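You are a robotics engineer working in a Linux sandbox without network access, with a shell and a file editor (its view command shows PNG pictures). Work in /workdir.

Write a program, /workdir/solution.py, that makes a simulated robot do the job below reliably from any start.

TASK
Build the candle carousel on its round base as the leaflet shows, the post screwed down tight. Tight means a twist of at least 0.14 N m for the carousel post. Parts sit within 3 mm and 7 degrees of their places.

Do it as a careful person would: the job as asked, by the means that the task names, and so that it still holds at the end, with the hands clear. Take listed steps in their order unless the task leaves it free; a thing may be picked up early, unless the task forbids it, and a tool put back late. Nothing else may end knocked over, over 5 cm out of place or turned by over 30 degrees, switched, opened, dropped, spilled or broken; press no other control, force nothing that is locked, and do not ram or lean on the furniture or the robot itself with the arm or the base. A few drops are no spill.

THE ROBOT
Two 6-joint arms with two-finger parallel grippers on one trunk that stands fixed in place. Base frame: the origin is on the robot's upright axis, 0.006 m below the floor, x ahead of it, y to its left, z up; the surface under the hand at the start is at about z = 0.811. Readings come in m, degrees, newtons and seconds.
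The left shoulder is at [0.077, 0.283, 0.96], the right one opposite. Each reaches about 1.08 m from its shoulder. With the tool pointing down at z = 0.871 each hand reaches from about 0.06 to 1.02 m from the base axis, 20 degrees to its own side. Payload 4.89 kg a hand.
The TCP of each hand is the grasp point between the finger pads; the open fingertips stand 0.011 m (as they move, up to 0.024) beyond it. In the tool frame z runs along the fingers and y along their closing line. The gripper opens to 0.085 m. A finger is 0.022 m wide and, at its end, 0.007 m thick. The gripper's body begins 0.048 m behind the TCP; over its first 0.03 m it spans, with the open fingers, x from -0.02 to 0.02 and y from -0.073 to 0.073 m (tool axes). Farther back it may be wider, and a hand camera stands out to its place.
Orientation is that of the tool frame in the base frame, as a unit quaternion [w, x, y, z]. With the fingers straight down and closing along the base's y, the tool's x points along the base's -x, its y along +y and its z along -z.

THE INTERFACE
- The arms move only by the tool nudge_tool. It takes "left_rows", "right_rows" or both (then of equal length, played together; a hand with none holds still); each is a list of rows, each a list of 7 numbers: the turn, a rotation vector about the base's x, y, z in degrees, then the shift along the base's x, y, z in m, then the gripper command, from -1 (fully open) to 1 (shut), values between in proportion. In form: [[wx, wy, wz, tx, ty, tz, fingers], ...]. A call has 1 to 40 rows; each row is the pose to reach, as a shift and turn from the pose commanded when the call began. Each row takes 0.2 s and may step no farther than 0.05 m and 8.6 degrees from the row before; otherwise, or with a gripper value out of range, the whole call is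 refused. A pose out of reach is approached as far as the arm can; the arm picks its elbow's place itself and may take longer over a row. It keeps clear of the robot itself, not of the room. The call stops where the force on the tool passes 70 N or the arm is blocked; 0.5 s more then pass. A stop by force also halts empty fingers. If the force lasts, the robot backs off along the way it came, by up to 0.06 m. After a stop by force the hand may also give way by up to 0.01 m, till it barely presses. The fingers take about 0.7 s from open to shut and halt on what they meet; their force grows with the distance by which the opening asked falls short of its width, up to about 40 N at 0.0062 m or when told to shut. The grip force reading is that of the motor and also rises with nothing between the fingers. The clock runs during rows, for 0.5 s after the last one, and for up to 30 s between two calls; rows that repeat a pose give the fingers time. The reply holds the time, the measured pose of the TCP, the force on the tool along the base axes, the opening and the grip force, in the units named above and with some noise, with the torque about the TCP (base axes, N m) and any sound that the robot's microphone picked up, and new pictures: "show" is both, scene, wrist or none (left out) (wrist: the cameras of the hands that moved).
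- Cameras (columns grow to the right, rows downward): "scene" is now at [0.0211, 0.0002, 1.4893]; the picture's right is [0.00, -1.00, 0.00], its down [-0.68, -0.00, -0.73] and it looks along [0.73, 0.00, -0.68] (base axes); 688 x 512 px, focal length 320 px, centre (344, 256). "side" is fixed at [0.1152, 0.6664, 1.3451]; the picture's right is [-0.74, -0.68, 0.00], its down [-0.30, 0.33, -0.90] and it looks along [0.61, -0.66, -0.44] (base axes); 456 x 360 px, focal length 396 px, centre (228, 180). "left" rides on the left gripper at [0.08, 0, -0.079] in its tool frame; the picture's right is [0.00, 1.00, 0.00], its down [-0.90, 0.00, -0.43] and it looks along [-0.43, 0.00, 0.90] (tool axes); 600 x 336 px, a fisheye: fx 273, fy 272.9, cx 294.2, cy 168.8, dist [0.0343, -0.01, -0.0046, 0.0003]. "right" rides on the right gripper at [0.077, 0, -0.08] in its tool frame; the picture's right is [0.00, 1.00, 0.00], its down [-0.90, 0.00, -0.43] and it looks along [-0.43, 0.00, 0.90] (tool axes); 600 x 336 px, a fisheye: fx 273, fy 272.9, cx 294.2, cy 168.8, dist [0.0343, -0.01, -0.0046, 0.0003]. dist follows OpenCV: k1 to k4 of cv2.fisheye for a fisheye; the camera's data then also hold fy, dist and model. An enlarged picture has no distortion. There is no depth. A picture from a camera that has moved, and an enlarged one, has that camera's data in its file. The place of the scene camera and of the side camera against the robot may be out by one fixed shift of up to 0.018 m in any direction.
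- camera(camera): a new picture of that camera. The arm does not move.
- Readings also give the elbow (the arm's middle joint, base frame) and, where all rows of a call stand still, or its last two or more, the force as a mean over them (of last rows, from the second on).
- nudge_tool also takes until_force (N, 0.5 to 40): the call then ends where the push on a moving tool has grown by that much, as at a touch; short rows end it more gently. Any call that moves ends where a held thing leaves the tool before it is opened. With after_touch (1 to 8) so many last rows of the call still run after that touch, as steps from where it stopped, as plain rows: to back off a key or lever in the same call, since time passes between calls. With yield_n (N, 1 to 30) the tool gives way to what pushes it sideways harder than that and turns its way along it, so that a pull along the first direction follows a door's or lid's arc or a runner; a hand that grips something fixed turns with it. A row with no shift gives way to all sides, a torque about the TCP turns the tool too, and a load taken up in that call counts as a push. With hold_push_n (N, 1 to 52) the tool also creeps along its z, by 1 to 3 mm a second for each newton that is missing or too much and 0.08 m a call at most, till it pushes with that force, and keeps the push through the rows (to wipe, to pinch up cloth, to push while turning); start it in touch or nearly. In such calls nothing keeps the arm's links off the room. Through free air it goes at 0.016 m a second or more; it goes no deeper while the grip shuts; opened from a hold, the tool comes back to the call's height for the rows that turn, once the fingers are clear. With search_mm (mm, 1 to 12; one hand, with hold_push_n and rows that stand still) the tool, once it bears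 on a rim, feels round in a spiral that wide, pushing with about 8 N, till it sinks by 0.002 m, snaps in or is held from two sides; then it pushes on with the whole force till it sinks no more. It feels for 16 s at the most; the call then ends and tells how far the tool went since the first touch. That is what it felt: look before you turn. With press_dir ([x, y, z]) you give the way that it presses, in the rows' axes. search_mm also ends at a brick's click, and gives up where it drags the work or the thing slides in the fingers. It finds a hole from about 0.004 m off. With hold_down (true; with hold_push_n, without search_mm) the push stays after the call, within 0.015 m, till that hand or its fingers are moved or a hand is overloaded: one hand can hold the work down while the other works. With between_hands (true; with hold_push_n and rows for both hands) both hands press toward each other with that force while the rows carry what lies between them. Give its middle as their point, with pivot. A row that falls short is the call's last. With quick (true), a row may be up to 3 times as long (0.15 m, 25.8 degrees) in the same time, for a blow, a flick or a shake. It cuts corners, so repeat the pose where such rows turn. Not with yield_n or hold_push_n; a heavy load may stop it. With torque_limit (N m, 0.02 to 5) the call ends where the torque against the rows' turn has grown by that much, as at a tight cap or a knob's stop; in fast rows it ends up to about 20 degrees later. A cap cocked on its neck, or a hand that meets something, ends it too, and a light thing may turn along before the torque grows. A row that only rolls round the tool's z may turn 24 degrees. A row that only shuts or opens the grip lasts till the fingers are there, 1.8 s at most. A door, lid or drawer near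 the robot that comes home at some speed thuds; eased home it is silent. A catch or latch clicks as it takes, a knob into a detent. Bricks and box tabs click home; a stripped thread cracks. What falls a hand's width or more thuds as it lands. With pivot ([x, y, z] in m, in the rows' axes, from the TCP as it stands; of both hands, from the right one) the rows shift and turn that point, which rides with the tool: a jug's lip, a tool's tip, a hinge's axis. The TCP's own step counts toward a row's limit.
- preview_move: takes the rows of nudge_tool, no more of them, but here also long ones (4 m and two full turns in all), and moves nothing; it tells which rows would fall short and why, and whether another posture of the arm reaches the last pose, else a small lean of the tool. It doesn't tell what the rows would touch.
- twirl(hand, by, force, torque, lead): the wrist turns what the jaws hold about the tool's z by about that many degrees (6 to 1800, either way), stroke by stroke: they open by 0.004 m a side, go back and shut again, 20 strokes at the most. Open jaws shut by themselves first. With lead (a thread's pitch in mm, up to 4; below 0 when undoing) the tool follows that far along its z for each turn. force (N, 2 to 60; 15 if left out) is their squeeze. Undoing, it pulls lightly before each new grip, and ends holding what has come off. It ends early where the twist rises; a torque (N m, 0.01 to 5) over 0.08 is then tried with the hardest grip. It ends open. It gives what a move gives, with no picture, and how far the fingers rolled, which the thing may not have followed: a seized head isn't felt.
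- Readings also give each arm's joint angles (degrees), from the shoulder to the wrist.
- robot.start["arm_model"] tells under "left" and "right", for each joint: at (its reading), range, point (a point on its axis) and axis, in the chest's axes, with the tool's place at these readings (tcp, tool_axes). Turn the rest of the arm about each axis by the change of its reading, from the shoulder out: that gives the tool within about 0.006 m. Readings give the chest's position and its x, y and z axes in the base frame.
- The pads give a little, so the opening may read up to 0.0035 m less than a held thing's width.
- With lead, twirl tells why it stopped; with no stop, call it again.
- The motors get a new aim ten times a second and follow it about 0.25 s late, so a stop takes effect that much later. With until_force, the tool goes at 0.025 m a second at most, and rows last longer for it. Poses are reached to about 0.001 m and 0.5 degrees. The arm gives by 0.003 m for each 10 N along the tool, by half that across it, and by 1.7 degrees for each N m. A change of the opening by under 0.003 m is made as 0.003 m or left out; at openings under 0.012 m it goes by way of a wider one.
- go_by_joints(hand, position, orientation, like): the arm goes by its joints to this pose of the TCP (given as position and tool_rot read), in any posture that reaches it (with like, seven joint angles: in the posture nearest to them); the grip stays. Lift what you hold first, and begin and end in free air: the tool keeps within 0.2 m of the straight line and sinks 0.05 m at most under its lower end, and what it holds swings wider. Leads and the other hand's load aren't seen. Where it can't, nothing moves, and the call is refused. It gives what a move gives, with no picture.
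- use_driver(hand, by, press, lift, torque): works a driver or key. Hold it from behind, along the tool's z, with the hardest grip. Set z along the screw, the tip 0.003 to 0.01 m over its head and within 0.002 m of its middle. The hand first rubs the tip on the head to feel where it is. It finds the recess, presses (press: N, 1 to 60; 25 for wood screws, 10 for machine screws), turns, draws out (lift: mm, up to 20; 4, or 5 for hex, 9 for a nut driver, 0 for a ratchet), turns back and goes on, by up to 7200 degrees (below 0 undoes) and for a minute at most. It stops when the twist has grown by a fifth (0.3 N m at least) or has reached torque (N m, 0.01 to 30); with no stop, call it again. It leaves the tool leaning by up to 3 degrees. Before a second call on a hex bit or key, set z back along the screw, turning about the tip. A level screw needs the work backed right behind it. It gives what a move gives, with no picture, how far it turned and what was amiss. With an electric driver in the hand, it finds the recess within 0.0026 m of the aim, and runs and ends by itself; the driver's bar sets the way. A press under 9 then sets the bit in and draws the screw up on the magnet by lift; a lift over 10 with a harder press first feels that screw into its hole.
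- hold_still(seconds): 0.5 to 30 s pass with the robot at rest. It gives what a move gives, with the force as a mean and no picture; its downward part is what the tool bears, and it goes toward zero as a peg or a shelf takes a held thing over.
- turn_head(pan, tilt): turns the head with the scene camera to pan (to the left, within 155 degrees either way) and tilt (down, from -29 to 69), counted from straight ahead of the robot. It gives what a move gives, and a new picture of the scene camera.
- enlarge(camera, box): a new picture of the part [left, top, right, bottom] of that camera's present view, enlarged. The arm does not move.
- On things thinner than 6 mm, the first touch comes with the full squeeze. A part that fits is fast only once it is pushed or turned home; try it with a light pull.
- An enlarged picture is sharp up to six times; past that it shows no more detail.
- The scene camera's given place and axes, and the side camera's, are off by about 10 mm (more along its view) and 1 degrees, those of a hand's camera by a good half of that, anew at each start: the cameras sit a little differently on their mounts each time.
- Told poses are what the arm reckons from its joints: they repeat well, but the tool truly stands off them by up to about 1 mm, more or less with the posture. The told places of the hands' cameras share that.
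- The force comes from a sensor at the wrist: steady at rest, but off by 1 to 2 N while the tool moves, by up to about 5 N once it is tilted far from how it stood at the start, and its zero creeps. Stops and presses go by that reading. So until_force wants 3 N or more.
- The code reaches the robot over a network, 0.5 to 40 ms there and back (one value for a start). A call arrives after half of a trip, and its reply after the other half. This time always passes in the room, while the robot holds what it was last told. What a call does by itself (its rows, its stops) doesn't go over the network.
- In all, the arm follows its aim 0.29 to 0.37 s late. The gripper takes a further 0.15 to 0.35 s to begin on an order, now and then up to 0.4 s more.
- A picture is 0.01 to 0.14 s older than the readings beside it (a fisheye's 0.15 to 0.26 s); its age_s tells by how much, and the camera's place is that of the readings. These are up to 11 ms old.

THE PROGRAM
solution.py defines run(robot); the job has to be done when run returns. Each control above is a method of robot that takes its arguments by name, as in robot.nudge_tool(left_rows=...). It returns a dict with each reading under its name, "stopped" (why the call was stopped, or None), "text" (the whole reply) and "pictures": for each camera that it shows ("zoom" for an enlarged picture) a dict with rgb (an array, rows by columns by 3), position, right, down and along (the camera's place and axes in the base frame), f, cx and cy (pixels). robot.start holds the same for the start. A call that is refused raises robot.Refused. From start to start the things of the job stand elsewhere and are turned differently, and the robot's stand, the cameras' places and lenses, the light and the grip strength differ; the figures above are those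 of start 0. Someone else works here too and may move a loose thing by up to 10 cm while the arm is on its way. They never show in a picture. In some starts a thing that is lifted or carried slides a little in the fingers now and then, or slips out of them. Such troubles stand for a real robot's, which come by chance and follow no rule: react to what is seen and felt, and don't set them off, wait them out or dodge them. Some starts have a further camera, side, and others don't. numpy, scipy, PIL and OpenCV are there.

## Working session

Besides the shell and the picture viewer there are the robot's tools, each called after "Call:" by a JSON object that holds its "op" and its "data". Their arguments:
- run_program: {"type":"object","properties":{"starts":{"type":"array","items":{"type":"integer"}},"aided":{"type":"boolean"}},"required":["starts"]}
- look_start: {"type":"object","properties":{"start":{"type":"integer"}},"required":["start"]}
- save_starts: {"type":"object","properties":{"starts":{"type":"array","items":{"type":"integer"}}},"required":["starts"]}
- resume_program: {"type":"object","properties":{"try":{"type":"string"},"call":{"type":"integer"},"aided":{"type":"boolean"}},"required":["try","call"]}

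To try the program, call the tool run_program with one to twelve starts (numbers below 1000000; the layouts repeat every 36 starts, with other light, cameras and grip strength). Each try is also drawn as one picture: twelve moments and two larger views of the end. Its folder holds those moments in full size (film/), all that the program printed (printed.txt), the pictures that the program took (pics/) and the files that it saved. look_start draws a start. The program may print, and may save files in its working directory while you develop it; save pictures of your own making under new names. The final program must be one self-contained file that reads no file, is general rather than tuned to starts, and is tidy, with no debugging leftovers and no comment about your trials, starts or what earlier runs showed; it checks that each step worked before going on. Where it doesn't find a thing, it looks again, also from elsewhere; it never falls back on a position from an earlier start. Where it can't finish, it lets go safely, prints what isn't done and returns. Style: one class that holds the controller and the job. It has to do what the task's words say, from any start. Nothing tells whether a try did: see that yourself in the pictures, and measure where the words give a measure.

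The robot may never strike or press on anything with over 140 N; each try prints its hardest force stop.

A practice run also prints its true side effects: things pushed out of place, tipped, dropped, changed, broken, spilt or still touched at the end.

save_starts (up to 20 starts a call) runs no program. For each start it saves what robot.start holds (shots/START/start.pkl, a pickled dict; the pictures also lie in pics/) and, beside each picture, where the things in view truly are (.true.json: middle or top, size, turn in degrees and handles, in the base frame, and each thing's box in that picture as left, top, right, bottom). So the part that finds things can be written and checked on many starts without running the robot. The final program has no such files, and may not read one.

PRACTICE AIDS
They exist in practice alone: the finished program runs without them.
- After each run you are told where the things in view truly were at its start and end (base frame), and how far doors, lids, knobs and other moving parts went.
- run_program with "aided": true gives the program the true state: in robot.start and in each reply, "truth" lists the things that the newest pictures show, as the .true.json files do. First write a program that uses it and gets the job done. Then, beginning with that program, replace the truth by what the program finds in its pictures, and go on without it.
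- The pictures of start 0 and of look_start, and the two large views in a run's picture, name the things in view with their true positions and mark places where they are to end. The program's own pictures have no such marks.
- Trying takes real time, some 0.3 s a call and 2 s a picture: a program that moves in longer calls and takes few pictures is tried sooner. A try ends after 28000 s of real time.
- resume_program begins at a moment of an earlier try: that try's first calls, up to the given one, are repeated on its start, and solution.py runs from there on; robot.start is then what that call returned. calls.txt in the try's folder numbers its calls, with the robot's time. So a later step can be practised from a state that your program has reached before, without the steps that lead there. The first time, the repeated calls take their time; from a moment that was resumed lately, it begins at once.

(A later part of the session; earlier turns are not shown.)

```bash
cd /workdir && sed -n 1,420p src/c_job.py
```

```text
# ----------------------------------------------------------------------------------------------------- the job

def handle(width, floor, grips, at=(0, 0, 0), spare=13):
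    """A round place to grip, in millimetres and degrees: its width, the height that the fingertips stay above,
    and the grips, best first, as (lean of the tool against the axis, depth of the axis within the pads)."""
    frames = []
    for lean, depth in grips:
        height = floor + depth * np.cos(lean * DEG) + 11 * abs(np.sin(lean * DEG))
        frames.append(rise(height * MM) @ tool_frame(0, lean * DEG) @ rise(depth * MM - fingertip(width * MM)))
    return Record(width=width * MM, opening=(width + spare) * MM, at=frame(np.multiply(at, MM)), grips=frames)


def assembly_step(carrier, seats, entry, grip):
    """What carries a part, its seats on that, and how far above a seat it first meets it, in millimetres."""
    return Record(carrier=carrier, seats=[frame(np.multiply(seat, MM)) for seat in seats], entry=entry * MM,
                  handle=grip)


LEAFLET = {
    'post': assembly_step('base', on_axis(27), 7, handle(6, 152, [(0, 18), (20, 14)], spare=24)),
    'platform': assembly_step('base', on_axis(54), 155, handle(18, 7.5, [(38, 11), (45, 11), (-45, 11)])),
    'tree': assembly_step('platform', PEGS, 10, handle(26.8, 5, [(18, 9), (30, 9), (5, 11), (45, 9), (-40, 9),
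                                                                 (-55, 7), (-70, 6), (-82, 7)])),
    'sleeve': assembly_step('base', on_axis(76), 133, handle(16.9, 74, [(10, 14), (25, 12), (40, 10), (-72, 4),
                                                                        (-85, 5.5)])),
    'candle': assembly_step('base', CUPS, 16.5, handle(15.8, 46, [(15, 12), (28, 11), (0, 12), (42, 9), (-72, 3.5),
                                                                  (-85, 5)])),
    'fan wheel': assembly_step('base', on_axis(191), 18, handle(17.8, 23.2, [(0, 7), (15, 6)], spare=20)),
}
FOOT = handle(27.8, 4, [(40, 11), (47, 11)])
HOLD_SPOTS = [handle(0, 3, [(15, 0), (28, 0)], at, spare=0) for at in circle(62, 24, 4)]

# How things rest: on their sides as (tilt in degrees, height of their origin in millimetres).
LYING = {'tree': [(102, 17.5), (89, 13.4), (75, 10.5)], 'candle': [(90, 7.9)], 'sleeve': [(90, 8.45)],
         'post': [(90, 13.9), (94, 15.7)]}
FURNITURE = ('leaflet', 'record player', 'phone')
SEARCH_STEP = {'base': 4, 'fan wheel': 3, 'platform': 3.5, 'tree': 2, 'candle': 2, 'sleeve': 2, 'post': 2}
TABLE_HEIGHT, TABLE_NEAR, TABLE_FAR = 0.81, np.array([0.40, -0.62]), np.array([1.04, 0.72])
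AROUND = np.arange(0, 360, 15) * DEG
STAND_OFF = 0.08
THREAD_PITCH_MM, THREAD_DEGREES = 1.0, 1020
STROKE, TWIST_ENOUGH, TWIST_AMPLE, TWIST_LIMIT = 60 * DEG, 0.16, 0.25, 0.32
ATTEMPTS = 5


class Trouble(Exception):
    """A step did not work out."""


class CarouselBuilder:
    def __init__(self, robot):
        self.robot, self.readings, self.lenses = robot, robot.start, robot.start['pictures']
        self.mount = {hand: inverse(self.tool(hand)) @ told_pose(self.lenses[hand]) for hand in HANDS}
        self.correction = {camera: np.eye(4) for camera in (*HANDS, 'scene')}
        self.opening = dict.fromkeys(HANDS, FULL_OPENING)
        self.load = dict.fromkeys(HANDS)
        self.engaged = set()
        self.done = 0
        self.table = TABLE_HEIGHT
        self.furniture, self.loose, self.built = [], [], []

    # ------------------------------------------------------------------------------------------ what is known

    def tool(self, hand):
        w, x, y, z = self.readings[f'{hand}_tool_rot']
        return frame(self.readings[f'{hand}_position'], Rotation.from_quat([x, y, z, w]).as_rotvec())

    def width(self, hand):
        return float(np.clip(self.readings[f'{hand}_gripper_width'], 0, FULL_OPENING))

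    def eye(self, camera, tool=None):
        if camera == 'scene':
            return told_pose(self.lenses[camera]) @ self.correction[camera]
        return (self.tool(camera) if tool is None else tool) @ self.mount[camera] @ self.correction[camera]

    def arm(self, hand, tool=None):
        tool = self.tool(hand) if tool is None else tool
        return arm_bodies(posture(hand, tool), tool, self.width(hand))

    def parts(self, without=()):
        return [thing for thing in (*self.built, *self.loose) if thing not in without]

    def obstacles(self, without=(), more=()):
        return skin_of([*self.furniture, *self.parts(without), *more])

    def screens(self, without):
        holders = [thing for thing in self.furniture if thing.kind == 'holder']
        return [*self.parts(without), *holders, *self.arm('left'), *self.arm('right')]

    def piece(self, kind):
        return next(thing for thing in self.built if thing.kind == kind)

    def fixed_to(self, kind):
        """A piece of the carousel, and what cannot move against it."""
        return [thing for thing in self.built if thing.kind == kind or (kind, thing.kind) == ('base', 'post')]

    def follow(self, measured):
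        """Brings the other pieces of the carousel along with one that was just measured."""
        if measured.kind != 'base':
            seat = measured.carrier.pose @ measured.seat
            self.built[0].pose = frame(measured.pose[:3, 3] - seat[:3, 3]) @ self.built[0].pose
            measured.turn = bearing((inverse(seat) @ measured.pose)[:3, 0])
        for thing in self.built[1:]:
            if thing is not measured:
                thing.pose = thing.carrier.pose @ thing.seat @ spin(thing.turn)

    # ------------------------------------------------------------------------------------------------- moving

    def call(self, control, **arguments):
        try:
            reply = getattr(self.robot, control)(**arguments)
        except self.robot.Refused as refusal:
            raise Trouble(f'{control} was refused: {refusal}') from refusal
        if 'left_position' in reply:
            self.readings = reply
            for hand, load in self.load.items():
                if load:
                    load.pose = self.tool(hand) @ load.in_hand
        return reply

    def play(self, hand, poses, **guard):
        """Takes the tool through the poses, one to a row. False if it was stopped on the way."""
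        while poses:
            start, fingers = self.tool(hand), 1 - 2 * self.opening[hand] / FULL_OPENING
            rows = (np.r_[turn_of(pose @ inverse(start)) / DEG, (pose - start)[:3, 3], fingers] for pose in poses[:40])
            rows = [row.tolist() for row in itertools.takewhile(lambda row: length(row[:3]) < 125, rows)]
            if self.call('nudge_tool', **{f'{hand}_rows': rows}, **guard)['stopped']:
                return False
            poses = poses[len(rows):]
        return True

    def move(self, hand, *goals, step=0.04, turn_step=6.5 * DEG, rest=0, **guard):
        """Takes the tool through the goals in straight lines, and rests there for so many rows."""
        poses = []
        for start, goal in itertools.pairwise([self.tool(hand), *goals]):
            poses += [*between(hand, start, goal, step, turn_step), goal]
        return self.play(hand, poses[:-1] + poses[-1:] * rest, **guard)

    def settle(self, hand, goal, point):
        """Creeps onto the pose until the point, which rides with the tool, is where the pose has it."""
        for _ in range(4):
            if length(apply(self.tool(hand) @ inverse(goal), point) - point) < 0.25 * MM:
                return
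            self.move(hand, goal, step=5 * MM, turn_step=2 * DEG, rest=1)

    def set_fingers(self, hand, opening):
        if opening != self.opening[hand]:
            self.opening[hand] = opening
            self.play(hand, [self.tool(hand)] * 2)

    def gaps(self, hand, tool, cloud, opening, load=None):
        """The room round fingers and load, round the gripper and round the arm at a pose; None if out of reach."""
        joints = posture(hand, tool)
        if joints is None:
            return None
        things = arm_bodies(joints, tool, opening) + ([moved(load, tool @ load.in_hand)] if load else [])
        room = [min(gap_to(thing, cloud, 0.05), (thing.shape.skin @ thing.pose[2, :3]).min() + thing.pose[2, 3]
                    - self.table) for thing in things]
        return np.array([min(room[:1] + room[7:]), room[1] - 3 * MM, min(room[2:7]) - 12 * MM])

    def room(self, hand, tool, cloud):
        gaps = self.gaps(hand, tool, cloud, self.width(hand), self.load[hand])
        return -np.inf if gaps is None else gaps.min()

    def routes(self, hand, goal):
        """Ways to the goal, shortest first: straight, or up, across and down, also drawn back toward the shoulder."""
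        def raised(tool, height, back):
            load = self.load[hand]
            lowest = skin_of(self.arm(hand, tool)[:2] + ([moved(load, tool @ load.in_hand)] if load else []))[:, 2].min()
            inward = heading(bearing(shoulder_of(hand) - tool[:3, 3]))
            return frame(max(self.table + height - lowest, 0) * UP + back * inward) @ tool

        start = self.tool(hand)
        ways = [[goal]] if length((goal - start)[:2, 3]) < 0.05 else []
        for height, *backs in itertools.product((0.05, 0.1, 0.14, 0.19, 0.25, 0.31), *[(0, 0.07, 0.16)] * 2):
            stops = [start, raised(start, height, backs[0]), raised(goal, height, backs[1]), goal]
            ways.append([b for a, b in itertools.pairwise(stops) if np.abs(b - a).max() > 1e-6] or [goal])
        return sorted(ways, key=lambda way: sum(length((b - a)[:3, 3]) for a, b in itertools.pairwise([start, *way])))

    def best_route(self, hand, goal):
        """The shortest way with ample room, or else the roomiest; and its room."""
        start, cloud = self.tool(hand), self.obstacles([self.load[hand]], self.arm(OTHER[hand]))
        ample = min(0.028, self.room(hand, start, cloud), self.room(hand, goal, cloud)) - 3 * MM
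        best, best_room = None, -np.inf
        for way in self.routes(hand, goal):
            poses = [pose for leg in itertools.pairwise([start, *way]) for pose in between(hand, *leg, 0.02, 8 * DEG)]
            least = np.inf
            for pose in poses[2::3] + poses[1::3] + poses[::3]:
                least = min(least, self.room(hand, pose, cloud))
                if least <= best_room + MM:
                    break
            else:
                best, best_room = way, least
            if best_room > max(ample, 2 * MM):
                break
        return best, best_room

    def travel(self, hand, goal):
        if np.abs(goal - self.tool(hand)).max() < 0.004:
            return
        way, room = self.best_route(hand, goal)
        if room < 12 * MM and self.make_room(hand, [*(way or ()), goal]):
            way, room = self.best_route(hand, goal)
        if room < 0:
            raise Trouble(f'the {hand} hand has no free way')
        if not self.move(hand, *way, rest=2) or length((goal - self.tool(hand))[:3, 3]) > 5 * MM:
            raise Trouble(f'the {hand} hand did not arrive: {self.readings["stopped"]}')

    def make_room(self, hand, tools):
        """Parks the other arm if it is idle and near this one at any of the poses. True if it did."""
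        other = OTHER[hand]
        cloud = skin_of(self.arm(other))
        if other in self.engaged or self.is_parked(other) or min(self.room(hand, t, cloud) for t in tools) > 0.03:
            return False
        way, room = self.best_route(other, self.parking(other))
        return room > 0 and self.move(other, *way)

    @staticmethod
    def parking(hand):
        return frame((0.40, 0.45 * SIDE[hand], 1.2)) @ tool_frame(np.pi, 0)

    def is_parked(self, hand):
        return length((self.tool(hand) - self.parking(hand))[:3, 3]) < 0.01

    def park(self):
        for hand in HANDS:
            if not self.is_parked(hand):
                self.travel(hand, self.parking(hand))

    # ------------------------------------------------------------------------------------------------ looking

    def pixels(self, camera, points):
        lens, local = self.lenses[camera], apply(inverse(self.eye(camera)), points)
        angle = np.arctan2(np.hypot(local[:, 0], local[:, 1]), local[:, 2])
        radius = angle * (1 + lens['dist'][0] * angle ** 2) if camera in HANDS else np.tan(np.minimum(angle, 1.5))
        return lens['f'] * radius[:, None] * unit(local[:, :2]) + (lens['cx'], lens['cy'])

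    def look(self, camera, points, margin):
        """An enlarged view that takes in the points and a margin round them."""
        around = margin * np.vstack([np.eye(3), -np.eye(3)]) @ self.eye(camera)[:3, :3].T
        pixels = self.pixels(camera, (np.reshape(points, (-1, 1, 3)) + around).reshape(-1, 3))
        size = np.array(self.lenses[camera]['rgb'].shape[1::-1])
        low, high = np.clip([pixels.min(0), pixels.max(0)], 0, size)
        half = np.maximum((high - low) / 2, 42)
        middle = np.clip((low + high) / 2, half, size - half)
        box = [int(round(edge)) for edge in (*(middle - half), *(middle + half))]
        return make_view(self.call('enlarge', camera=camera, box=box)['pictures']['zoom'], self.correction[camera])

    def measure(self, views, things, *freedoms, screens=()):
        """Finds joined things near their guessed pose, within ever wider freedoms. False if they are not there."""
        guesses, screens = [thing.pose for thing in things], [*screens, *self.screens(things)]
        best, poses = 0.0, guesses
        for free in freedoms:
            for thing, guess in zip(things, guesses):
                thing.pose = guess
            search(views, things, free, screens)
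            share = fit(views, [(things, np.maximum(free / 2, freedom(1, 1, 0.7)))], screens)[0]
            quality = share * min(1.0, 0.4 + shows_colour(views, things[0], screens))
            if quality > max(best, 0.42):
                best, poses = quality, [thing.pose for thing in things]
            if best > 0.62:
                break
        for thing, pose in zip(things, poses):
            thing.pose = pose
        return best

    def viewpoint(self, hand, target, azimuth, lean, distance):
        tool = tool_frame(azimuth, lean)
        return frame(target - apply(self.eye(hand, tool), distance * UP)) @ tool

    def face(self, hand, target, azimuth, lean, distance):
        """Takes a hand's camera to the free viewpoint that is most like the one asked for (angles in degrees)."""
        cloud = self.obstacles()
        for more, farther, aside in sorted(lattice((0, 10, -10, 20), (0, 0.05, 0.1), (0, 20, -20, 40, -40)),
                                           key=lambda change: np.abs(change) @ (1, 150, 0.4)):
            tool = self.viewpoint(hand, target, (azimuth + aside) * DEG, (lean + more) * DEG, distance + farther)
            if self.room(hand, tool, cloud) > 0.035:
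                return self.travel(hand, tool)
        raise Trouble(f'the {hand} camera has no place to look from')

    def lookouts(self):
        """Cameras with their views of the table: the head's, and then, for as long as asked, the hands'."""
        self.park()
        (near, right), (far, left) = TABLE_NEAR, TABLE_FAR
        yield 'scene', [self.look('scene', lattice((near, far), half, (self.table, self.table + 0.05)), 0.0)
                        for half in ((right, 0.0), (0.0, left))]
        for hand, y in (('left', 0.12), ('left', 0.42), ('right', -0.12), ('right', -0.42)):
            spot = np.array([(near + far) / 2, y, self.table])
            self.set_fingers(hand, FULL_OPENING)
            self.face(hand, spot, 180, -10, 0.48)
            yield hand, [self.look(hand, spot, 0.3)]

    def guesses(self, views, kind, attitudes):
        """Likely poses of a thing on the table, best first, without those that known things account for."""
        step = SEARCH_STEP.get(kind, 8) * MM
        spots = lattice(*(np.arange(a - 0.05, b + 0.1, step) for a, b in zip(TABLE_NEAR, TABLE_FAR)), [self.table])
        tried = []
        for guess in detect(views, kind, attitudes, spots, step):
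            known = [*tried, *self.parts(), *(thing for thing in self.furniture if thing.kind != 'holder')]
            places = apply(guess.pose, np.vstack(list(guess.shape.paint.values())))
            if in_sight(places, views[0].pose[:3, 3], known).mean() > 0.55:
                tried.append(moved(guess, guess.pose))
                yield guess

    def find(self, camera, views, kind, count):
        """Yields up to so many things of a kind, standing or lying, each confirmed in a closer picture."""
        shape = SHAPES[kind]
        turn_step = 1.5 * SEARCH_STEP[kind] * MM / shape.high[0]
        turns = np.arange(0, 2 * np.pi / shape.symmetry, turn_step) if shape.symmetry else [0]
        standing = [rise(RACK_FLOOR * (kind in RACKED)) @ spin(turn) for turn in turns]
        lying = [spin(turn) @ frame(height * MM * UP, (0, tilt * DEG, 0)) for tilt, height in LYING.get(kind, ())
                 for turn in np.arange(0, 2 * np.pi, 12 * MM / shape.high[2])]
        upright = [freedom(8, 1, 0, 10 * bool(shape.symmetry))] + [freedom(10, 2, 13)] * (kind == 'tree')
        for attitudes, freedoms in ((standing, upright), (lying, [freedom(8, 2, 9)])):
            for guess in itertools.islice(self.guesses(views, kind, attitudes), count + 2 if count else 0):
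                guess.view = self.look(camera, skin_of([guess]), 0.02)
                if self.measure([guess.view], [guess], *freedoms, screens=holder_of(guess)):
                    yield guess
                    count -= 1
                    if not count:
                        return

    def missing(self, kind):
        return len(LEAFLET[kind].seats) - sum(thing.kind == kind for thing in self.parts())

    def take_stock(self, wanted):
        """Finds what stands on the table, looking from further places until the wanted kinds are all there."""
        self.loose = []
        for camera, views in self.lookouts():
            if not self.built:
                self.built = list(self.find(camera, views, 'base', 1))
            elif camera == 'scene':
                self.find_carousel(camera)
            if not self.furniture:
                for kind in FURNITURE:
                    best = self.guesses(views, kind, [spin(turn) for turn in steps(30 * DEG, 3 * DEG)])
                    self.furniture += [thing for thing in itertools.islice(best, 1) if thing.score > 0.25]
            for kind in ('fan wheel', 'platform', 'candle', 'tree', 'post', 'sleeve'):
                for part in self.find(camera, views, kind, self.missing(kind)):
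                    self.loose.append(part)
                    self.furniture += holder_of(part)
            if self.built and not any(self.missing(kind) for kind in wanted):
                return

    def find_carousel(self, camera):
        """Measures the base again, which may have been pushed some way."""
        base = self.built[0]
        if not self.measure([self.look(camera, skin_of([base]), 0.02)], self.fixed_to('base'), freedom(10, 2, 0, 10)):
            view = self.look(camera, skin_of([base]), 0.12)
            search([view], self.built, freedom(120, 0, 0, 45), self.screens(self.built))
            view = self.look(camera, skin_of([base]), 0.02)
            if not self.measure([view], self.fixed_to('base'), freedom(10, 2, 0, 10)):
                raise Trouble('the base is not to be seen')
        self.follow(base)

    def sight_base(self, camera, doubt):
        """The base as one view alone shows it, with the view."""
        base = self.built[0]
        view = self.look(camera, skin_of([base]), doubt * MM)
        if not self.measure([view], [base], freedom(doubt, doubt / 2, 0, 8), freedom(2 * doubt, doubt, 0, 45)):
            raise Trouble(f'the {camera} camera does not show the base')
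        fit([view], [([base], freedom(20, 20, 5, 5))], self.screens([base]))
        return view

    def calibrate(self, hand):
        """Finds how the hand's camera truly sits, from four views of the base."""
        base, side = self.built[0], SIDE[hand]
        cameras, sightings, residual = [], [], 0.0
        for (aside, lean), doubt in zip(((0, 0), (65, 22), (-60, 0), (0, 32)), (50, 25, 15, 15)):
            self.face(hand, middle_of(base), 180 - side * aside, lean, 0.28)
            view = self.sight_base(hand, doubt)
            cameras.append(view.pose @ inverse(self.correction[hand]))
            sightings.append(cameras[-1] @ inverse(view.pose) @ base.pose)
            self.correction[hand], base.pose, residual = hand_eye(cameras, sightings)
        if residual > 0.7 * MM:
            self.correction[hand] = np.eye(4)
            raise Trouble(f'the views of the {hand} camera disagree')

    def get_bearings(self):
        self.furniture, self.built = [], []
        self.take_stock(())
        if not self.built:
            raise Trouble('the base is not to be found')
        base = self.built[0]
        view = self.sight_base('scene', 20)
        base_to_camera = inverse(base.pose) @ view.pose
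        self.calibrate('right')
        self.calibrate('left')
        self.correction['scene'] = inverse(told_pose(self.lenses['scene'])) @ base.pose @ base_to_camera
        self.table, self.furniture = base.pose[2, 3], []
        self.take_stock(LEAFLET)

    def watch(self, hand, target, work):
        """Takes an idle hand's camera to where it sees the target while the other hand is at the work poses."""
        arms = [thing for tool in work for thing in self.arm(OTHER[hand], tool)]
        cloud, middle = self.obstacles(more=arms), apply(self.built[0].pose, 0.11 * UP)
        spots = target + lattice(*[(-0.012, 0.012)] * 2, (0.002, 0.02))
        own_ray = unit(self.eye(OTHER[hand], work[0])[:3, 3] - target)

        def merit(tool):
            eye = self.eye(hand, tool)
            if angle_between(eye[:3, 2], unit(middle - eye[:3, 3])) > 8 * DEG or self.room(hand, tool, cloud) < 0.03:
                return -np.inf
            ray = eye[:3, 3] - target
            effort = length((tool - self.tool(hand))[:3, 3])
            return (2 * in_sight(spots, eye[:3, 3], [*arms[:7], *self.built]).mean() - 2 * length(ray)
                    + min(length(np.cross(unit(ray), own_ray)), 0.8) - 0.3 * (effort > 0) - 0.3 * effort)

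        tools = [self.viewpoint(hand, middle, *place) for place in lattice(AROUND, (20 * DEG, 38 * DEG), (0.34, 0.42))]
        best = max([self.tool(hand), *tools], key=merit)
        if merit(best) == -np.inf:
            self.travel(hand, self.parking(hand))
            return 'scene'
        self.set_fingers(hand, FULL_OPENING)
        self.travel(hand, best)
        return hand

    # ----------------------------------------------------------------------------------------------- gripping

    def awkwardness(self, hand, tool, opening, cloud, headroom=0.0):
```

```bash
cd /workdir && sed -n 418,700p src/c_job.py
```

```text
    # ----------------------------------------------------------------------------------------------- gripping

    def awkwardness(self, hand, tool, opening, cloud, headroom=0.0):
        """How cramped a pose is, where the hand must also back off and rise by the headroom; infinite if it can't."""
        joints = [posture(hand, pose) for pose in (tool, tool @ rise(-STAND_OFF), rise(headroom) @ tool)]
        gaps = self.gaps(hand, tool, cloud, opening) if all(joints) else None
        if gaps is None or gaps.min() < MM:
            return np.inf
        strain = max(max(abs(each.roll) - 110 * DEG, 0) + max(each.span - 0.77, 0) / 0.04 for each in joints)
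        return 3 * (np.maximum(1 - gaps / (0.006, 0.018, 0.035), 0) ** 2).sum() + strain + 0.1 * abs(joints[0].roll)

    def best_turn(self, hand, place, grip, opening, cloud, headroom, turns=AROUND):
        """The least awkward turn of a grip round the place's axis: its awkwardness, and the turned grip."""
        costs = [self.awkwardness(hand, place @ spin(turn) @ grip, opening, cloud, headroom) for turn in turns]
        return min(costs), spin(turns[int(np.argmin(costs))]) @ grip

    def approach(self, hand, thing, grip, opening):
        """Brings the open fingers round a thing, after a last look at it from close by."""
        self.make_room(hand, [thing.pose @ grip])
        self.set_fingers(hand, opening)
        self.travel(hand, thing.pose @ grip @ rise(-STAND_OFF))
        if thing in self.built:
            self.find_carousel(hand)
        else:
            view = self.look(hand, skin_of([thing]), 0.018)
            turn, loose = 8 * bool(thing.shape.symmetry), thing.kind == 'tree' or tilt_of(thing) > 20 * DEG
            if not self.measure([view], [thing], freedom(7, 2, 5 * loose, turn), freedom(16, 4, 12 * loose, 2 * turn)):
                raise Trouble(f'the {thing.kind} is not where it was')
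        goal = thing.pose @ grip
        if length((goal @ rise(-STAND_OFF) - self.tool(hand))[:3, 3]) > 0.035:
            raise Trouble(f'the {thing.kind} has been moved')
        self.engaged.add(hand)
        self.move(hand, goal @ rise(-STAND_OFF))
        if self.move(hand, goal @ rise(-6 * MM), step=5 * MM, until_force=5):
            if self.move(hand, goal, step=1.5 * MM, until_force=5):
                return
        if length((goal - self.tool(hand))[:3, 3]) > 4 * MM:
            raise Trouble(f'the fingers met something on their way round the {thing.kind}')
        self.move(hand, rise(1.5 * MM) @ self.tool(hand))

    def holds(self, hand, width):
        return -5 * MM < self.width(hand) - width < 2.5 * MM and self.width(hand) > 1.5 * MM

    def clasp(self, hand, width):
        self.set_fingers(hand, 0.0)
        if not self.holds(hand, width):
            raise Trouble(f'the {hand} hand did not get its grip')

    def release(self, hand, opening):
        self.load[hand] = None
        self.set_fingers(hand, opening)
        self.move(hand, self.tool(hand) @ rise(-STAND_OFF), step=0.012, rest=2)
        self.engaged.discard(hand)

    def let_go(self):
        for hand in list(self.engaged):
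            self.release(hand, max(self.opening[hand], self.width(hand) + 0.013))

    # ------------------------------------------------------------------------------------------------ building

    def free_seats(self, kind):
        """The seats that are left for a kind of part, the farthest first."""
        step = LEAFLET[kind]
        seats = [seat for seat in step.seats if not any(thing.seat is seat for thing in self.built[1:])]
        return sorted(seats, key=lambda seat: -length((self.piece(step.carrier).pose @ seat)[:3, 3] - shoulder_of('left')))

    def plan(self, kind):
        """Chooses the part, seat, hand and grip that are least awkward for the next part of a kind."""
        step, cloud = LEAFLET[kind], self.obstacles()
        carrier, opening = self.piece(step.carrier), step.handle.opening
        best = Record(cost=np.inf)
        for (rank, grip), hand in itertools.product(enumerate(step.handle.grips), HANDS):
            if 0.15 * rank > best.cost:
                break
            for part in (thing for thing in self.loose if thing.kind == kind):
                level = AROUND + bearing(part.pose[2, :3])
                take, turned_grip = self.best_turn(hand, part.pose, grip, opening, cloud, 0.05, level)
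                take += 0.15 * rank + 0.5 * length(middle_of(part) - shoulder_of(hand))
                for order, seat in enumerate(self.free_seats(kind)):
                    if take + 0.6 * order < best.cost:
                        put = self.best_turn(hand, carrier.pose @ seat, grip, opening, cloud, step.entry + 0.03)[0]
                        if take + 0.6 * order + put < best.cost:
                            best = Record(cost=take + 0.6 * order + put, part=part, seat=seat, hand=hand,
                                          grip=turned_grip)
        if best.cost == np.inf:
            raise Trouble(f'there is no {kind} that a hand can take')
        return best

    def pick_up(self, hand, part, grip):
        place = LEAFLET[part.kind].handle
        self.approach(hand, part, grip, place.opening)
        self.clasp(hand, place.width)
        part.in_hand, self.load[hand] = inverse(self.tool(hand)) @ part.pose, part
        self.move(hand, rise(0.045) @ self.tool(hand), step=8 * MM)
        self.check_load(hand)

    def check_load(self, hand):
        part = self.load[hand]
        if self.width(hand) < 1.5 * MM:
            self.load[hand] = None
            raise Trouble(f'the {part.kind} slipped out of the fingers')

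    def over(self, hand, seat, height):
        """The tool pose that has the held part in line with the seat, so high above it."""
        part = self.load[hand]
        upright = frame(apply(seat, height * UP), swing(part.pose[:3, 2], seat[:3, 2]))
        return upright @ frame(-part.pose[:3, 3]) @ self.tool(hand)

    def compare(self, hand, observer, part, carrier):
        """Measures a part and its carrier against each other, from two sides."""
        group = self.fixed_to(carrier.kind)
        views = [self.look(hand, skin_of([part]), 0.045), self.look(observer, skin_of([part, *group]), 0.012)]
        if not self.measure(views, group, freedom(4, 1, 0, 4), freedom(15, 3, 0, 180 / carrier.shape.symmetry)):
            raise Trouble(f'the {carrier.kind} is not where it was')
        self.follow(carrier)
        turn = 3 * bool(part.shape.symmetry)
        if not self.measure(views, [part], freedom(3.5, 3, 2, turn), freedom(14, 12, 14, turn)):
            raise Trouble(f'the {part.kind} is not where it should be')
        fit(views, [([part], freedom(2, 2, 2, turn)), (group, freedom(2, 2, 1, 2))], self.screens([part, *group]))
        self.follow(carrier)

    def line_up(self, hand, observer, carrier, seat, entry):
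        """Brings the held part to just above where it meets its carrier, looking again after any larger correction."""
        part = self.load[hand]
        for _ in range(4):
            self.compare(hand, observer, part, carrier)
            part.in_hand = inverse(self.tool(hand)) @ part.pose
            place = carrier.pose @ seat
            off = inverse(place) @ part.pose
            goal = self.over(hand, place, entry + 3 * MM)
            if length(off[:2, 3]) > 2 * MM:
                self.move(hand, self.over(hand, place, max(off[2, 3], entry + 8 * MM)), step=5 * MM, turn_step=3 * DEG)
            self.settle(hand, goal, apply(place, entry * UP))
            self.check_load(hand)
            if length(off[:2, 3]) < MM and length(off[:2, 2]) < DEG and off[2, 3] < entry + 10 * MM:
                return

    def lower(self, hand, place, entry):
        """Lowers the held part by touch. Gives the height above its seat at which it came to bear."""
        legs = [(entry - 4 * MM, 0.8 * MM, 4), (4 * MM, 3 * MM, 6), (-6 * MM, 0.8 * MM, 4)]
        for height, step, force in legs if entry > 0.012 else legs[2:]:
            if not self.move(hand, self.over(hand, place, height), step=step, until_force=force):
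                break
        self.check_load(hand)
        return (inverse(place) @ self.load[hand].pose)[2, 3]

    def insert(self, hand, seat):
        """Carries the held part to its seat and lowers it home. Gives the camera that watches."""
        part = self.load[hand]
        step = LEAFLET[part.kind]
        carrier, hover = self.piece(step.carrier), step.entry + 0.02
        place = carrier.pose @ seat
        cost, grip = self.best_turn(hand, place, inverse(part.in_hand), step.handle.opening, self.obstacles([part]), hover)
        if cost == np.inf:
            raise Trouble(f'the {part.kind} cannot be seated as it is held')
        work = [place @ rise(hover) @ grip, place @ grip, place @ grip @ rise(-STAND_OFF)]
        self.make_room(hand, work)
        self.travel(hand, work[0])
        observer = self.watch(OTHER[hand], apply(place, step.entry * UP), work)
        for _ in range(3):
            self.line_up(hand, observer, carrier, seat, step.entry)
            if self.lower(hand, carrier.pose @ seat, step.entry) < 2 * MM:
                return observer
            self.move(hand, self.over(hand, carrier.pose @ seat, step.entry + 8 * MM), step=5 * MM, rest=2)
        raise Trouble(f'the {part.kind} does not go home')

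    def add(self, kind):
        """Puts one more part of a kind in its place."""
        step, plan = LEAFLET[kind], self.plan(kind)
        part, carrier = plan.part, self.piece(step.carrier)
        self.pick_up(plan.hand, part, plan.grip)
        observer = self.insert(plan.hand, plan.seat)
        self.release(plan.hand, step.handle.opening)
        self.compare(plan.hand, observer, part, carrier)
        off = inverse(carrier.pose @ plan.seat) @ part.pose
        if length(off[:3, 3]) > 2.5 * MM or length(off[:2, 2]) > 6 * DEG:
            raise Trouble(f'the {kind} does not sit in its place')
        part.carrier, part.seat, part.turn = carrier, plan.seat, bearing(off[:3, 0])
        self.loose.remove(part)
        self.built.append(part)

    def run_down(self):
        """Spins the post down its thread by the top of its rod."""
        post, top, cloud = self.piece('post'), LEAFLET['post'].handle, self.obstacles()
        options = [(*self.best_turn(hand, post.pose, top.grips[0], top.opening, cloud, 0), hand) for hand in HANDS]
        _, grip, hand = min(options, key=lambda option: option[0] + length((self.tool(option[2]) - post.pose)[:2, 3]))
        self.make_room(hand, [post.pose @ spin(turn) @ grip for turn in steps(120 * DEG, 30 * DEG)])
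        self.approach(hand, post, grip, top.opening)
        self.clasp(hand, top.width)
        self.move(hand, self.tool(hand) @ spin(80 * DEG), hold_push_n=4)
        left = THREAD_DEGREES - 80
        while left > 30:
            reply = self.call('twirl', hand=hand, by=left, force=40, lead=THREAD_PITCH_MM)
            left = 0 if reply['stopped'] else left - max(reply['fingers rolled'], 60)
        self.release(hand, top.opening)
        post.seat = rise(24 * MM)
        self.follow(post.carrier)
        self.find_carousel(hand)

    def moment(self, hand, count=1):
        """The torque on the hand about the post's axis, as a mean of so many readings."""
        post = self.piece('post').pose
        replies = [self.readings, *(self.call('hold_still', seconds=0.5) for _ in range(count - 1))]
        return np.mean([reply[f'{hand}_torque'] + np.cross((self.tool(hand) - post)[:3, 3], reply[f'{hand}_wrist_force'])
                        for reply in replies], 0) @ post[:3, 2]

    def plan_tightening(self):
        """A grip on the post's foot with room for a stroke, and a place for the other hand to hold the base down."""
        base, post, cloud = self.built[0], self.piece('post'), self.obstacles()
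        options = []
        for hand, grip, turn in itertools.product(HANDS, FOOT.grips, AROUND):
            sweep = [post.pose @ spin(turn + share * STROKE) @ grip for share in (0, 0.5, 1)]
            cost = max(self.awkwardness(hand, tool, FOOT.opening, cloud) for tool in sweep)
            options.append(Record(cost=cost + SIDE[hand] * sweep[1][1, 2], hand=hand, grip=spin(turn) @ grip, sweep=sweep))
        for option in sorted(options, key=lambda option: option.cost)[:8]:
            poses = option.sweep + [tool @ rise(-STAND_OFF) for tool in option.sweep]
            cloud = self.obstacles(more=[thing for tool in poses for thing in self.arm(option.hand, tool)])
            holds = [spot.at @ spin(turn) @ grip for spot in HOLD_SPOTS for grip in spot.grips for turn in AROUND[::2]]
            costs = [self.awkwardness(OTHER[option.hand], base.pose @ hold, 0.0, cloud) for hold in holds]
            if option.cost + min(costs) < np.inf:
                return option.hand, option.grip, holds[int(np.argmin(costs))]
        raise Trouble('the hands have no room to tighten the post')

    def stroke(self, hand, grip):
        """Winds back, grips the foot and turns it in small steps. Gives the twist that it ended with."""
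        post = self.piece('post').pose
        turns = np.linspace(STROKE, 0, 11)
        self.move(hand, post @ grip, rest=2)
        idle_at_end = self.moment(hand, 2)
        self.play(hand, [post @ spin(turn) @ grip for turn in (*turns[::-1], STROKE, STROKE)])
        idle = np.linspace(self.moment(hand, 2), idle_at_end, len(turns))
        self.clasp(hand, FOOT.width)
        for turn, zero in zip(turns[1:], idle[1:]):
            self.move(hand, post @ spin(turn) @ grip, turn_step=3 * DEG, rest=2)
            if self.moment(hand) - zero > TWIST_LIMIT:
                break
        loaded = self.moment(hand, 4)
        self.set_fingers(hand, FOOT.opening)
        return loaded - self.moment(hand, 4)

    def tighten(self):
        """Turns the post by its thick foot, with the base held down, until the twist is ample or grows no more."""
        hand, grip, hold = self.plan_tightening()
        helper, twists = OTHER[hand], [0.0]
        self.approach(helper, self.built[0], hold, 0.0)
        self.play(helper, [self.tool(helper)] * 8, hold_push_n=18, hold_down=True, press_dir=[0, 0, -1])
        self.approach(hand, self.piece('post'), grip, FOOT.opening)
        while twists[-1] < TWIST_AMPLE and min(twists[-2:]) < TWIST_ENOUGH:
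            if len(twists) > 4:
                raise Trouble('the post does not come tight')
            twists.append(self.stroke(hand, grip))
        self.release(hand, FOOT.opening)
        self.release(helper, 0.0)

    def persist(self, action, *arguments):
        """Does a step, and after any trouble lets go, looks at the table afresh and tries again."""
        for attempt in range(ATTEMPTS):
            try:
                if attempt and action != self.get_bearings:
                    self.take_stock(arguments)
                return action(*arguments)
            except Trouble as trouble:
                print(f'Trouble: {trouble}.')
                self.let_go()
        raise Trouble('too many attempts')

    def build(self):
        for hand in HANDS:
            if not self.built:
                self.move(hand, frame((-0.03, 0, 0.1)) @ self.tool(hand))
        agenda = [(self.add, kind) for kind, step in LEAFLET.items() for _ in step.seats]
        agenda = [(self.get_bearings,), agenda[0], (self.run_down,), (self.tighten,), *agenda[1:]]
        while self.done < len(agenda):
            self.persist(*agenda[self.done])
            self.done += 1
        self.park()


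def run(robot):
    CarouselBuilder(robot).build()
```

```bash
cd /workdir && cat dev/hooks.py && cat dev/lg.sh dev/sh.py dev/v.py dev/ls2.py | head -150; ls runs; ls runs/016_start1 | grep -v jpg
```

```text
# ======== development hooks (not part of the final program)
import os, time, pickle, traceback
np.set_printoptions(precision=2, suppress=True, linewidth=200)
_LOG = [None]; _N = [0]; _B = [None]; _LAST = {}
def log(*a):
    if _LOG[0] is None: _LOG[0] = open('log.txt', 'w')
    print('%6.1f c%d' % (_B[0].readings['clock'], _B[0].ncalls), *a, file=_LOG[0], flush=True)
def desc(p): return f"{np.round(p[:3,3]*1000,1)} t{np.round(np.arcsin(np.clip(p[:2,2],-1,1))/DEG,1)} y{bearing(p[:3,0])/DEG:.0f}"
def tdesc(p): return f"{np.round(p[:3,3]*1000)} lean {angle_between(-p[:3,2],UP)/DEG:.0f}@{bearing(-p[:3,2])/DEG:.0f} cam@{bearing(p[:3,0])/DEG:.0f}"
def _overlay(views, things, screens, tag):
    ims = []
    for view in views:
        im = view.rgb.astype(np.uint8).copy()
        for t in things:
            for q in drawn(view, t.pose, *outline(t, view.pose[:3,3], [*screens, *(o for o in things if o is not t)]))[1]:
                cv2.circle(im, tuple(np.int32(np.round(np.clip(q,-99,2000)*8))), 7, (0,255,255), -1, cv2.LINE_AA, 3)
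        ims.append(np.pad(im, ((0, max(0,700-im.shape[0])), (0,0), (0,0)))[:max(v.size[1] for v in views)])
    _N[0] += 1
    cv2.imwrite('o%03d_%s.jpg' % (_N[0], tag.replace(' ','')), np.hstack(ims)[:,:,::-1])
    return _N[0]
_fit = fit
def fit(views, groups, screens, **k):
    r = _fit(views, groups, screens, **k)
    things = [t for g,_ in groups for t in g]
    n = _overlay(views, things, screens, things[0].kind)
    log('     fit o%03d' % n, ' | '.join(f"{g[0].kind} {desc(g[0].pose)} share {s:.2f} col {shows_colour(views,g[0],screens):.2f}" + (f" det {g[0].score:.2f}" if hasattr(g[0],'score') and g[0] not in _B[0].parts() else '') for (g,_),s in zip(groups,r)))
    return r
_hand_eye = hand_eye
def hand_eye(c, s):
    r = _hand_eye(c, s)
    if len(c) > 3: log('   handeye', r[0][:3,3]*1000, turn_of(r[0])/DEG, 'res %.2f' % (r[2]*1000), desc(r[1]))
    return r
class Dev(CarouselBuilder):
    ncalls = 0
    def call(self, control, **a):
        self.ncalls += 1
        r = super().call(control, **a)
        extra = [l for l in r['text'].split('\n') if any(w in l for w in ('sound','heard','thud','click','crack','microphone'))]
        if r.get('stopped') and 'as much as was asked' not in r['stopped'] or extra: log('   !', control, r.get('stopped'), extra)
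        if control == 'twirl': log('   twirl', r['fingers rolled'], r['strokes'], tdesc(self.tool(a['hand'])))
        return r
    def plan(self, kind):
        t = time.process_time(); p = super().plan(kind)
        log('PLAN', kind, p.hand, 'cost %.2f' % p.cost, 'take', tdesc(p.part.pose @ p.grip), 'cpu %.1f' % (time.process_time()-t)); return p
    def persist(self, action, *a):
        self.snap(''); log('STEP', self.done, action.__name__, a)
        return super().persist(action, *a)
    def snap(self, tag):
        state = {k: v for k, v in vars(self).items() if k not in ('robot', 'readings')}
        def plain(x, memo):
            if isinstance(x, Record):
                if id(x) not in memo:
                    memo[id(x)] = d = {'__rec__': 1}
                    d.update({k: plain(v, memo) for k, v in vars(x).items() if k not in ('shape', 'fields', 'tone')})
                return memo[id(x)]
            if isinstance(x, list): return [plain(v, memo) for v in x]
            if isinstance(x, dict): return {k: plain(v, memo) for k, v in x.items()}
            if isinstance(x, np.ndarray) and x.ndim == 3 and x.dtype == np.float32: return x.astype(np.uint8)
            return x
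        if SNAP: pickle.dump(plain({**state, 'readings': {k: v for k, v in self.readings.items() if k != 'pictures'}}, {}), open('snap%d.pkl' % self.ncalls, 'wb'))
    def best_route(self, hand, goal):
        t = time.process_time(); w, r = super().best_route(hand, goal)
        log('   route', hand, tdesc(goal), 'legs', w and len(w), 'room %.0f' % (r*1000), 'cpu %.1f' % (time.process_time()-t)); return w, r
    def clasp(self, hand, width):
        try: super().clasp(hand, width)
        finally: log('  clasp', hand, 'w %.1f of %.1f' % (self.width(hand)*1000, width*1000), self.readings[hand+'_gripper_force'], self.readings[hand+'_wrist_force'])
    def compare(self, hand, observer, part, carrier):
        before = inverse(self.tool(hand)) @ part.pose
        r = super().compare(hand, observer, part, carrier)
        off = min((inverse(carrier.pose @ s) @ part.pose for s in LEAFLET[part.kind].seats), key=lambda o: length(o[:2,3]))
        log('  COMPARE', part.kind, 'held' if self.load[hand] else 'FREE', 'off', desc(off), 'inhand change', desc(inverse(before) @ inverse(self.tool(hand)) @ part.pose))
        return r
    def lower(self, hand, place, entry):
        r = super().lower(hand, place, entry)
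        log('  LOWER', self.load[hand].kind, 'bears at %.1f' % (r*1000), desc(inverse(place) @ self.load[hand].pose), self.readings[hand+'_wrist_force'], bool(self.readings['stopped'])); return r
    def moment(self, hand, count=1):
        r = super().moment(hand, count); _LAST.setdefault('m', []).append(r); return r
    def stroke(self, hand, grip):
        _LAST['m'] = []; r = super().stroke(hand, grip); y = ''
        if 'truth' in self.robot.start:
            self.ncalls += 1; T = {t['name']: t['yaw'] for t in self.robot.camera(camera=hand).get('truth', []) if 'yaw' in t}
            y = (T.get('carousel post', 0) - T.get('carousel base', 0)) % 360, T.get('carousel base')
        m = _LAST['m']; log('  TWIST %.3f' % r, np.array(m[2:-2]) - np.linspace(m[1], m[0], 11)[1:len(m)-3], y, self.readings[OTHER[hand]+'_wrist_force']); return r
    def take_stock(self, wanted):
        t = time.process_time(); log('STOCK', wanted and list(wanted)[:1]); super().take_stock(wanted)
        log('STOCK done cpu %.1f' % (time.process_time()-t), {k: self.missing(k) for k in LEAFLET if self.missing(k)}, [(f.kind, desc(f.pose), round(float(f.score),2)) for f in self.furniture if f.kind != 'holder'])
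    def let_go(self):
        log('TROUBLE', traceback.format_exc().strip().split('\n')[-1]); self.snap('trouble')
        self.troubles = getattr(self, 'troubles', 0) + 1
        self.robot.camera(camera='scene'); self.ncalls += 1
        if self.troubles > MAXT: raise SystemError('too many troubles')
        super().let_go()
SNAP, MAXT, RESUME, YAWS = True, 0, None, False
def restore(b, path):
    def back(x, memo):
        if isinstance(x, dict) and '__rec__' in x:
            if id(x) not in memo:
                memo[id(x)] = r = Record()
                vars(r).update({k: back(v, memo) for k, v in x.items() if k != '__rec__'})
                if hasattr(r, 'kind'): r.shape = SHAPES[r.kind]
                if hasattr(r, 'focal'):
                    r.rgb = r.rgb.astype(np.float32); r.fields = {}; r.tone = cv2.GaussianBlur(16 * np.sqrt(r.rgb + 8), (0, 0), 0.9)
                if hasattr(r, 'seat'): r.seat = next((s for s in LEAFLET[r.kind].seats if np.allclose(s, r.seat, atol=0.002)), r.seat)
            return memo[id(x)]
        if isinstance(x, list): return [back(v, memo) for v in x]
        if isinstance(x, dict): return {k: back(v, memo) for k, v in x.items()}
        return x
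    state = back(pickle.load(open(path, 'rb')), {}); readings = state.pop('readings'); state.pop('troubles', 0); vars(b).update(state)
    return readings
def run(robot):
    t = time.time()
    if RESUME:
        b = Dev.__new__(Dev); b.robot, b.readings = robot, robot.start
        saved = restore(b, RESUME)
        if 'left_position' not in b.readings: b.readings = saved
    else: b = Dev(robot)
    _B[0] = b
    try: b.build()
    except SystemError: print('ABORT')
    finally:
        log('END real %.0f cpu %.0f' % (time.time()-t, time.process_time()), [x.kind for x in b.built]); print(len(b.built), 'built; troubles', getattr(b, 'troubles', 0))
#!/bin/bash
# condensed log
grep -v -E "route|fit o" /workdir/runs/$1/log.txt | cut -c1-${2:-170} | tr -s ' '
import sys,glob,cv2,numpy as np
# sh.py RUN H n n n ... : overlays side by side in rows
d=sorted(glob.glob('/workdir/runs/'+sys.argv[1]))[-1]; H=int(sys.argv[2]); rows=[[]]; W=1400
for n in sys.argv[3:]:
    if ':' in n: r,n=n.split(':'); d=sorted(glob.glob('/workdir/runs/'+r))[-1]
    f=sorted(glob.glob(f'{d}/o{int(n):03d}_*' if n.isdigit() else f'{d}/{n}'))[-1]
    im=cv2.imread(f); k=min(H/im.shape[0],W/im.shape[1]); im=cv2.resize(im,(int(im.shape[1]*k),int(im.shape[0]*k)),interpolation=cv2.INTER_AREA); im=np.pad(im,((0,H-im.shape[0]),(0,0),(0,0)))
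    cv2.putText(im,n[-14:],(4,16),0,0.5,(255,0,255),2)
    if sum(i.shape[1] for i in rows[-1])+im.shape[1]>W: rows.append([])
    rows[-1].append(im)
rows=[np.hstack(r) for r in rows]; W=max(r.shape[1] for r in rows)
cv2.imwrite('/workdir/dev/a.png',np.vstack([np.pad(r,((0,0),(0,W-r.shape[1]),(0,0))) for r in rows]))
import sys,glob,pickle,time
sys.path.insert(0,'/workdir/dev')
exec(open('/workdir/src/a_geom.py').read()+open('/workdir/src/b_vision.py').read())
np.set_printoptions(precision=2,suppress=True,linewidth=200)
def overlay(view,things,screens=(),im=None):
    im=view.rgb.astype(np.uint8).copy() if im is None else im
    for t in things:
        for q in drawn(view,t.pose,*outline(t,view.pose[:3,3],[*screens,*(o for o in things if o is not t)]))[1]: cv2.circle(im,tuple(np.int32(np.round(np.clip(q,-99,2000)*8))),6,(0,255,255),-1,cv2.LINE_AA,3)
    return im
def sheet(ims,cols,size=400,out='/workdir/dev/a.png'):
    T=[]
    for im in ims:
        k=size/max(im.shape[:2]); im=cv2.resize(im,None,fx=k,fy=k,interpolation=cv2.INTER_AREA); t=np.zeros((size,size,3),np.uint8); t[:im.shape[0],:im.shape[1]]=im[:size,:size]; T.append(t)
    T+=[np.zeros_like(T[0])]*(-len(T)%cols)
    cv2.imwrite(out,np.vstack([np.hstack(T[i:i+cols]) for i in range(0,len(T),cols)])[:,:,::-1])
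def desc(p): return f"{p[:3,3]*1000} tilt {p[:2,2]/DEG} yaw {bearing(p[:3,0])/DEG:.2f}"
import json,glob,pickle,numpy as np
def truth(s):
    T={}
    for c in ['scene','left','right','side']:
        try: j=json.load(open(f'/workdir/shots/{s}/pics/000_{c}.true.json'))
        except: continue
        for t in j['things']:
            T.setdefault((t['name'],tuple(t.get('centre',t.get('top')))),t)
    return list(T.values())
if __name__=='__main__':
  names=set()
  for s in range(36):
    T=truth(s)
    names|={t['name'] for t in T}
    def f(n):
        return ' '.join('(%.2f,%.2f%s)'%(t['centre'][0],t['centre'][1],(',T%d'%t['tilt']) if t.get('tilt') else '') for t in T if n in t['name'])
    st=pickle.load(open(f'shots/{s}/start.pkl','rb'))
    c=[t for t in T if 'red candle' in t['name'] or 'candle' in t['name'] and 'leaflet' not in t['name']]
    c.sort(key=lambda t:t['centre'][1])
    print(s,len(st['pictures']),'B',f('carousel base'),'F',f('fan'),'Pl',f('platform'),'Po',f('post'),'S',f('sleeve'),'L',f('leaflet'),'T',f('tree'),'C',len(c),np.round(c[-1]['centre'][:2],2))
  print(names)
003_start0
004_start0
005_start0
006_start0
007_start13
007_start14
007_start16
007_start19
007_start2
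007_start3
007_start33
007_start6
008_start0
009_start0
010_start0
011_start0
012_start0
013_start0
013_start1
014_start0
014_start1
015_start1
016_start1
calls.txt
film
film.png
log.txt
pics
printed.txt
snap167.pkl
snap199.pkl
snap228.pkl
snap256.pkl
snap283.pkl
snap308.pkl
snap339.pkl
snap385.pkl
snap415.pkl
snap441.pkl
snap448.pkl
snap88.pkl
solution.py
```

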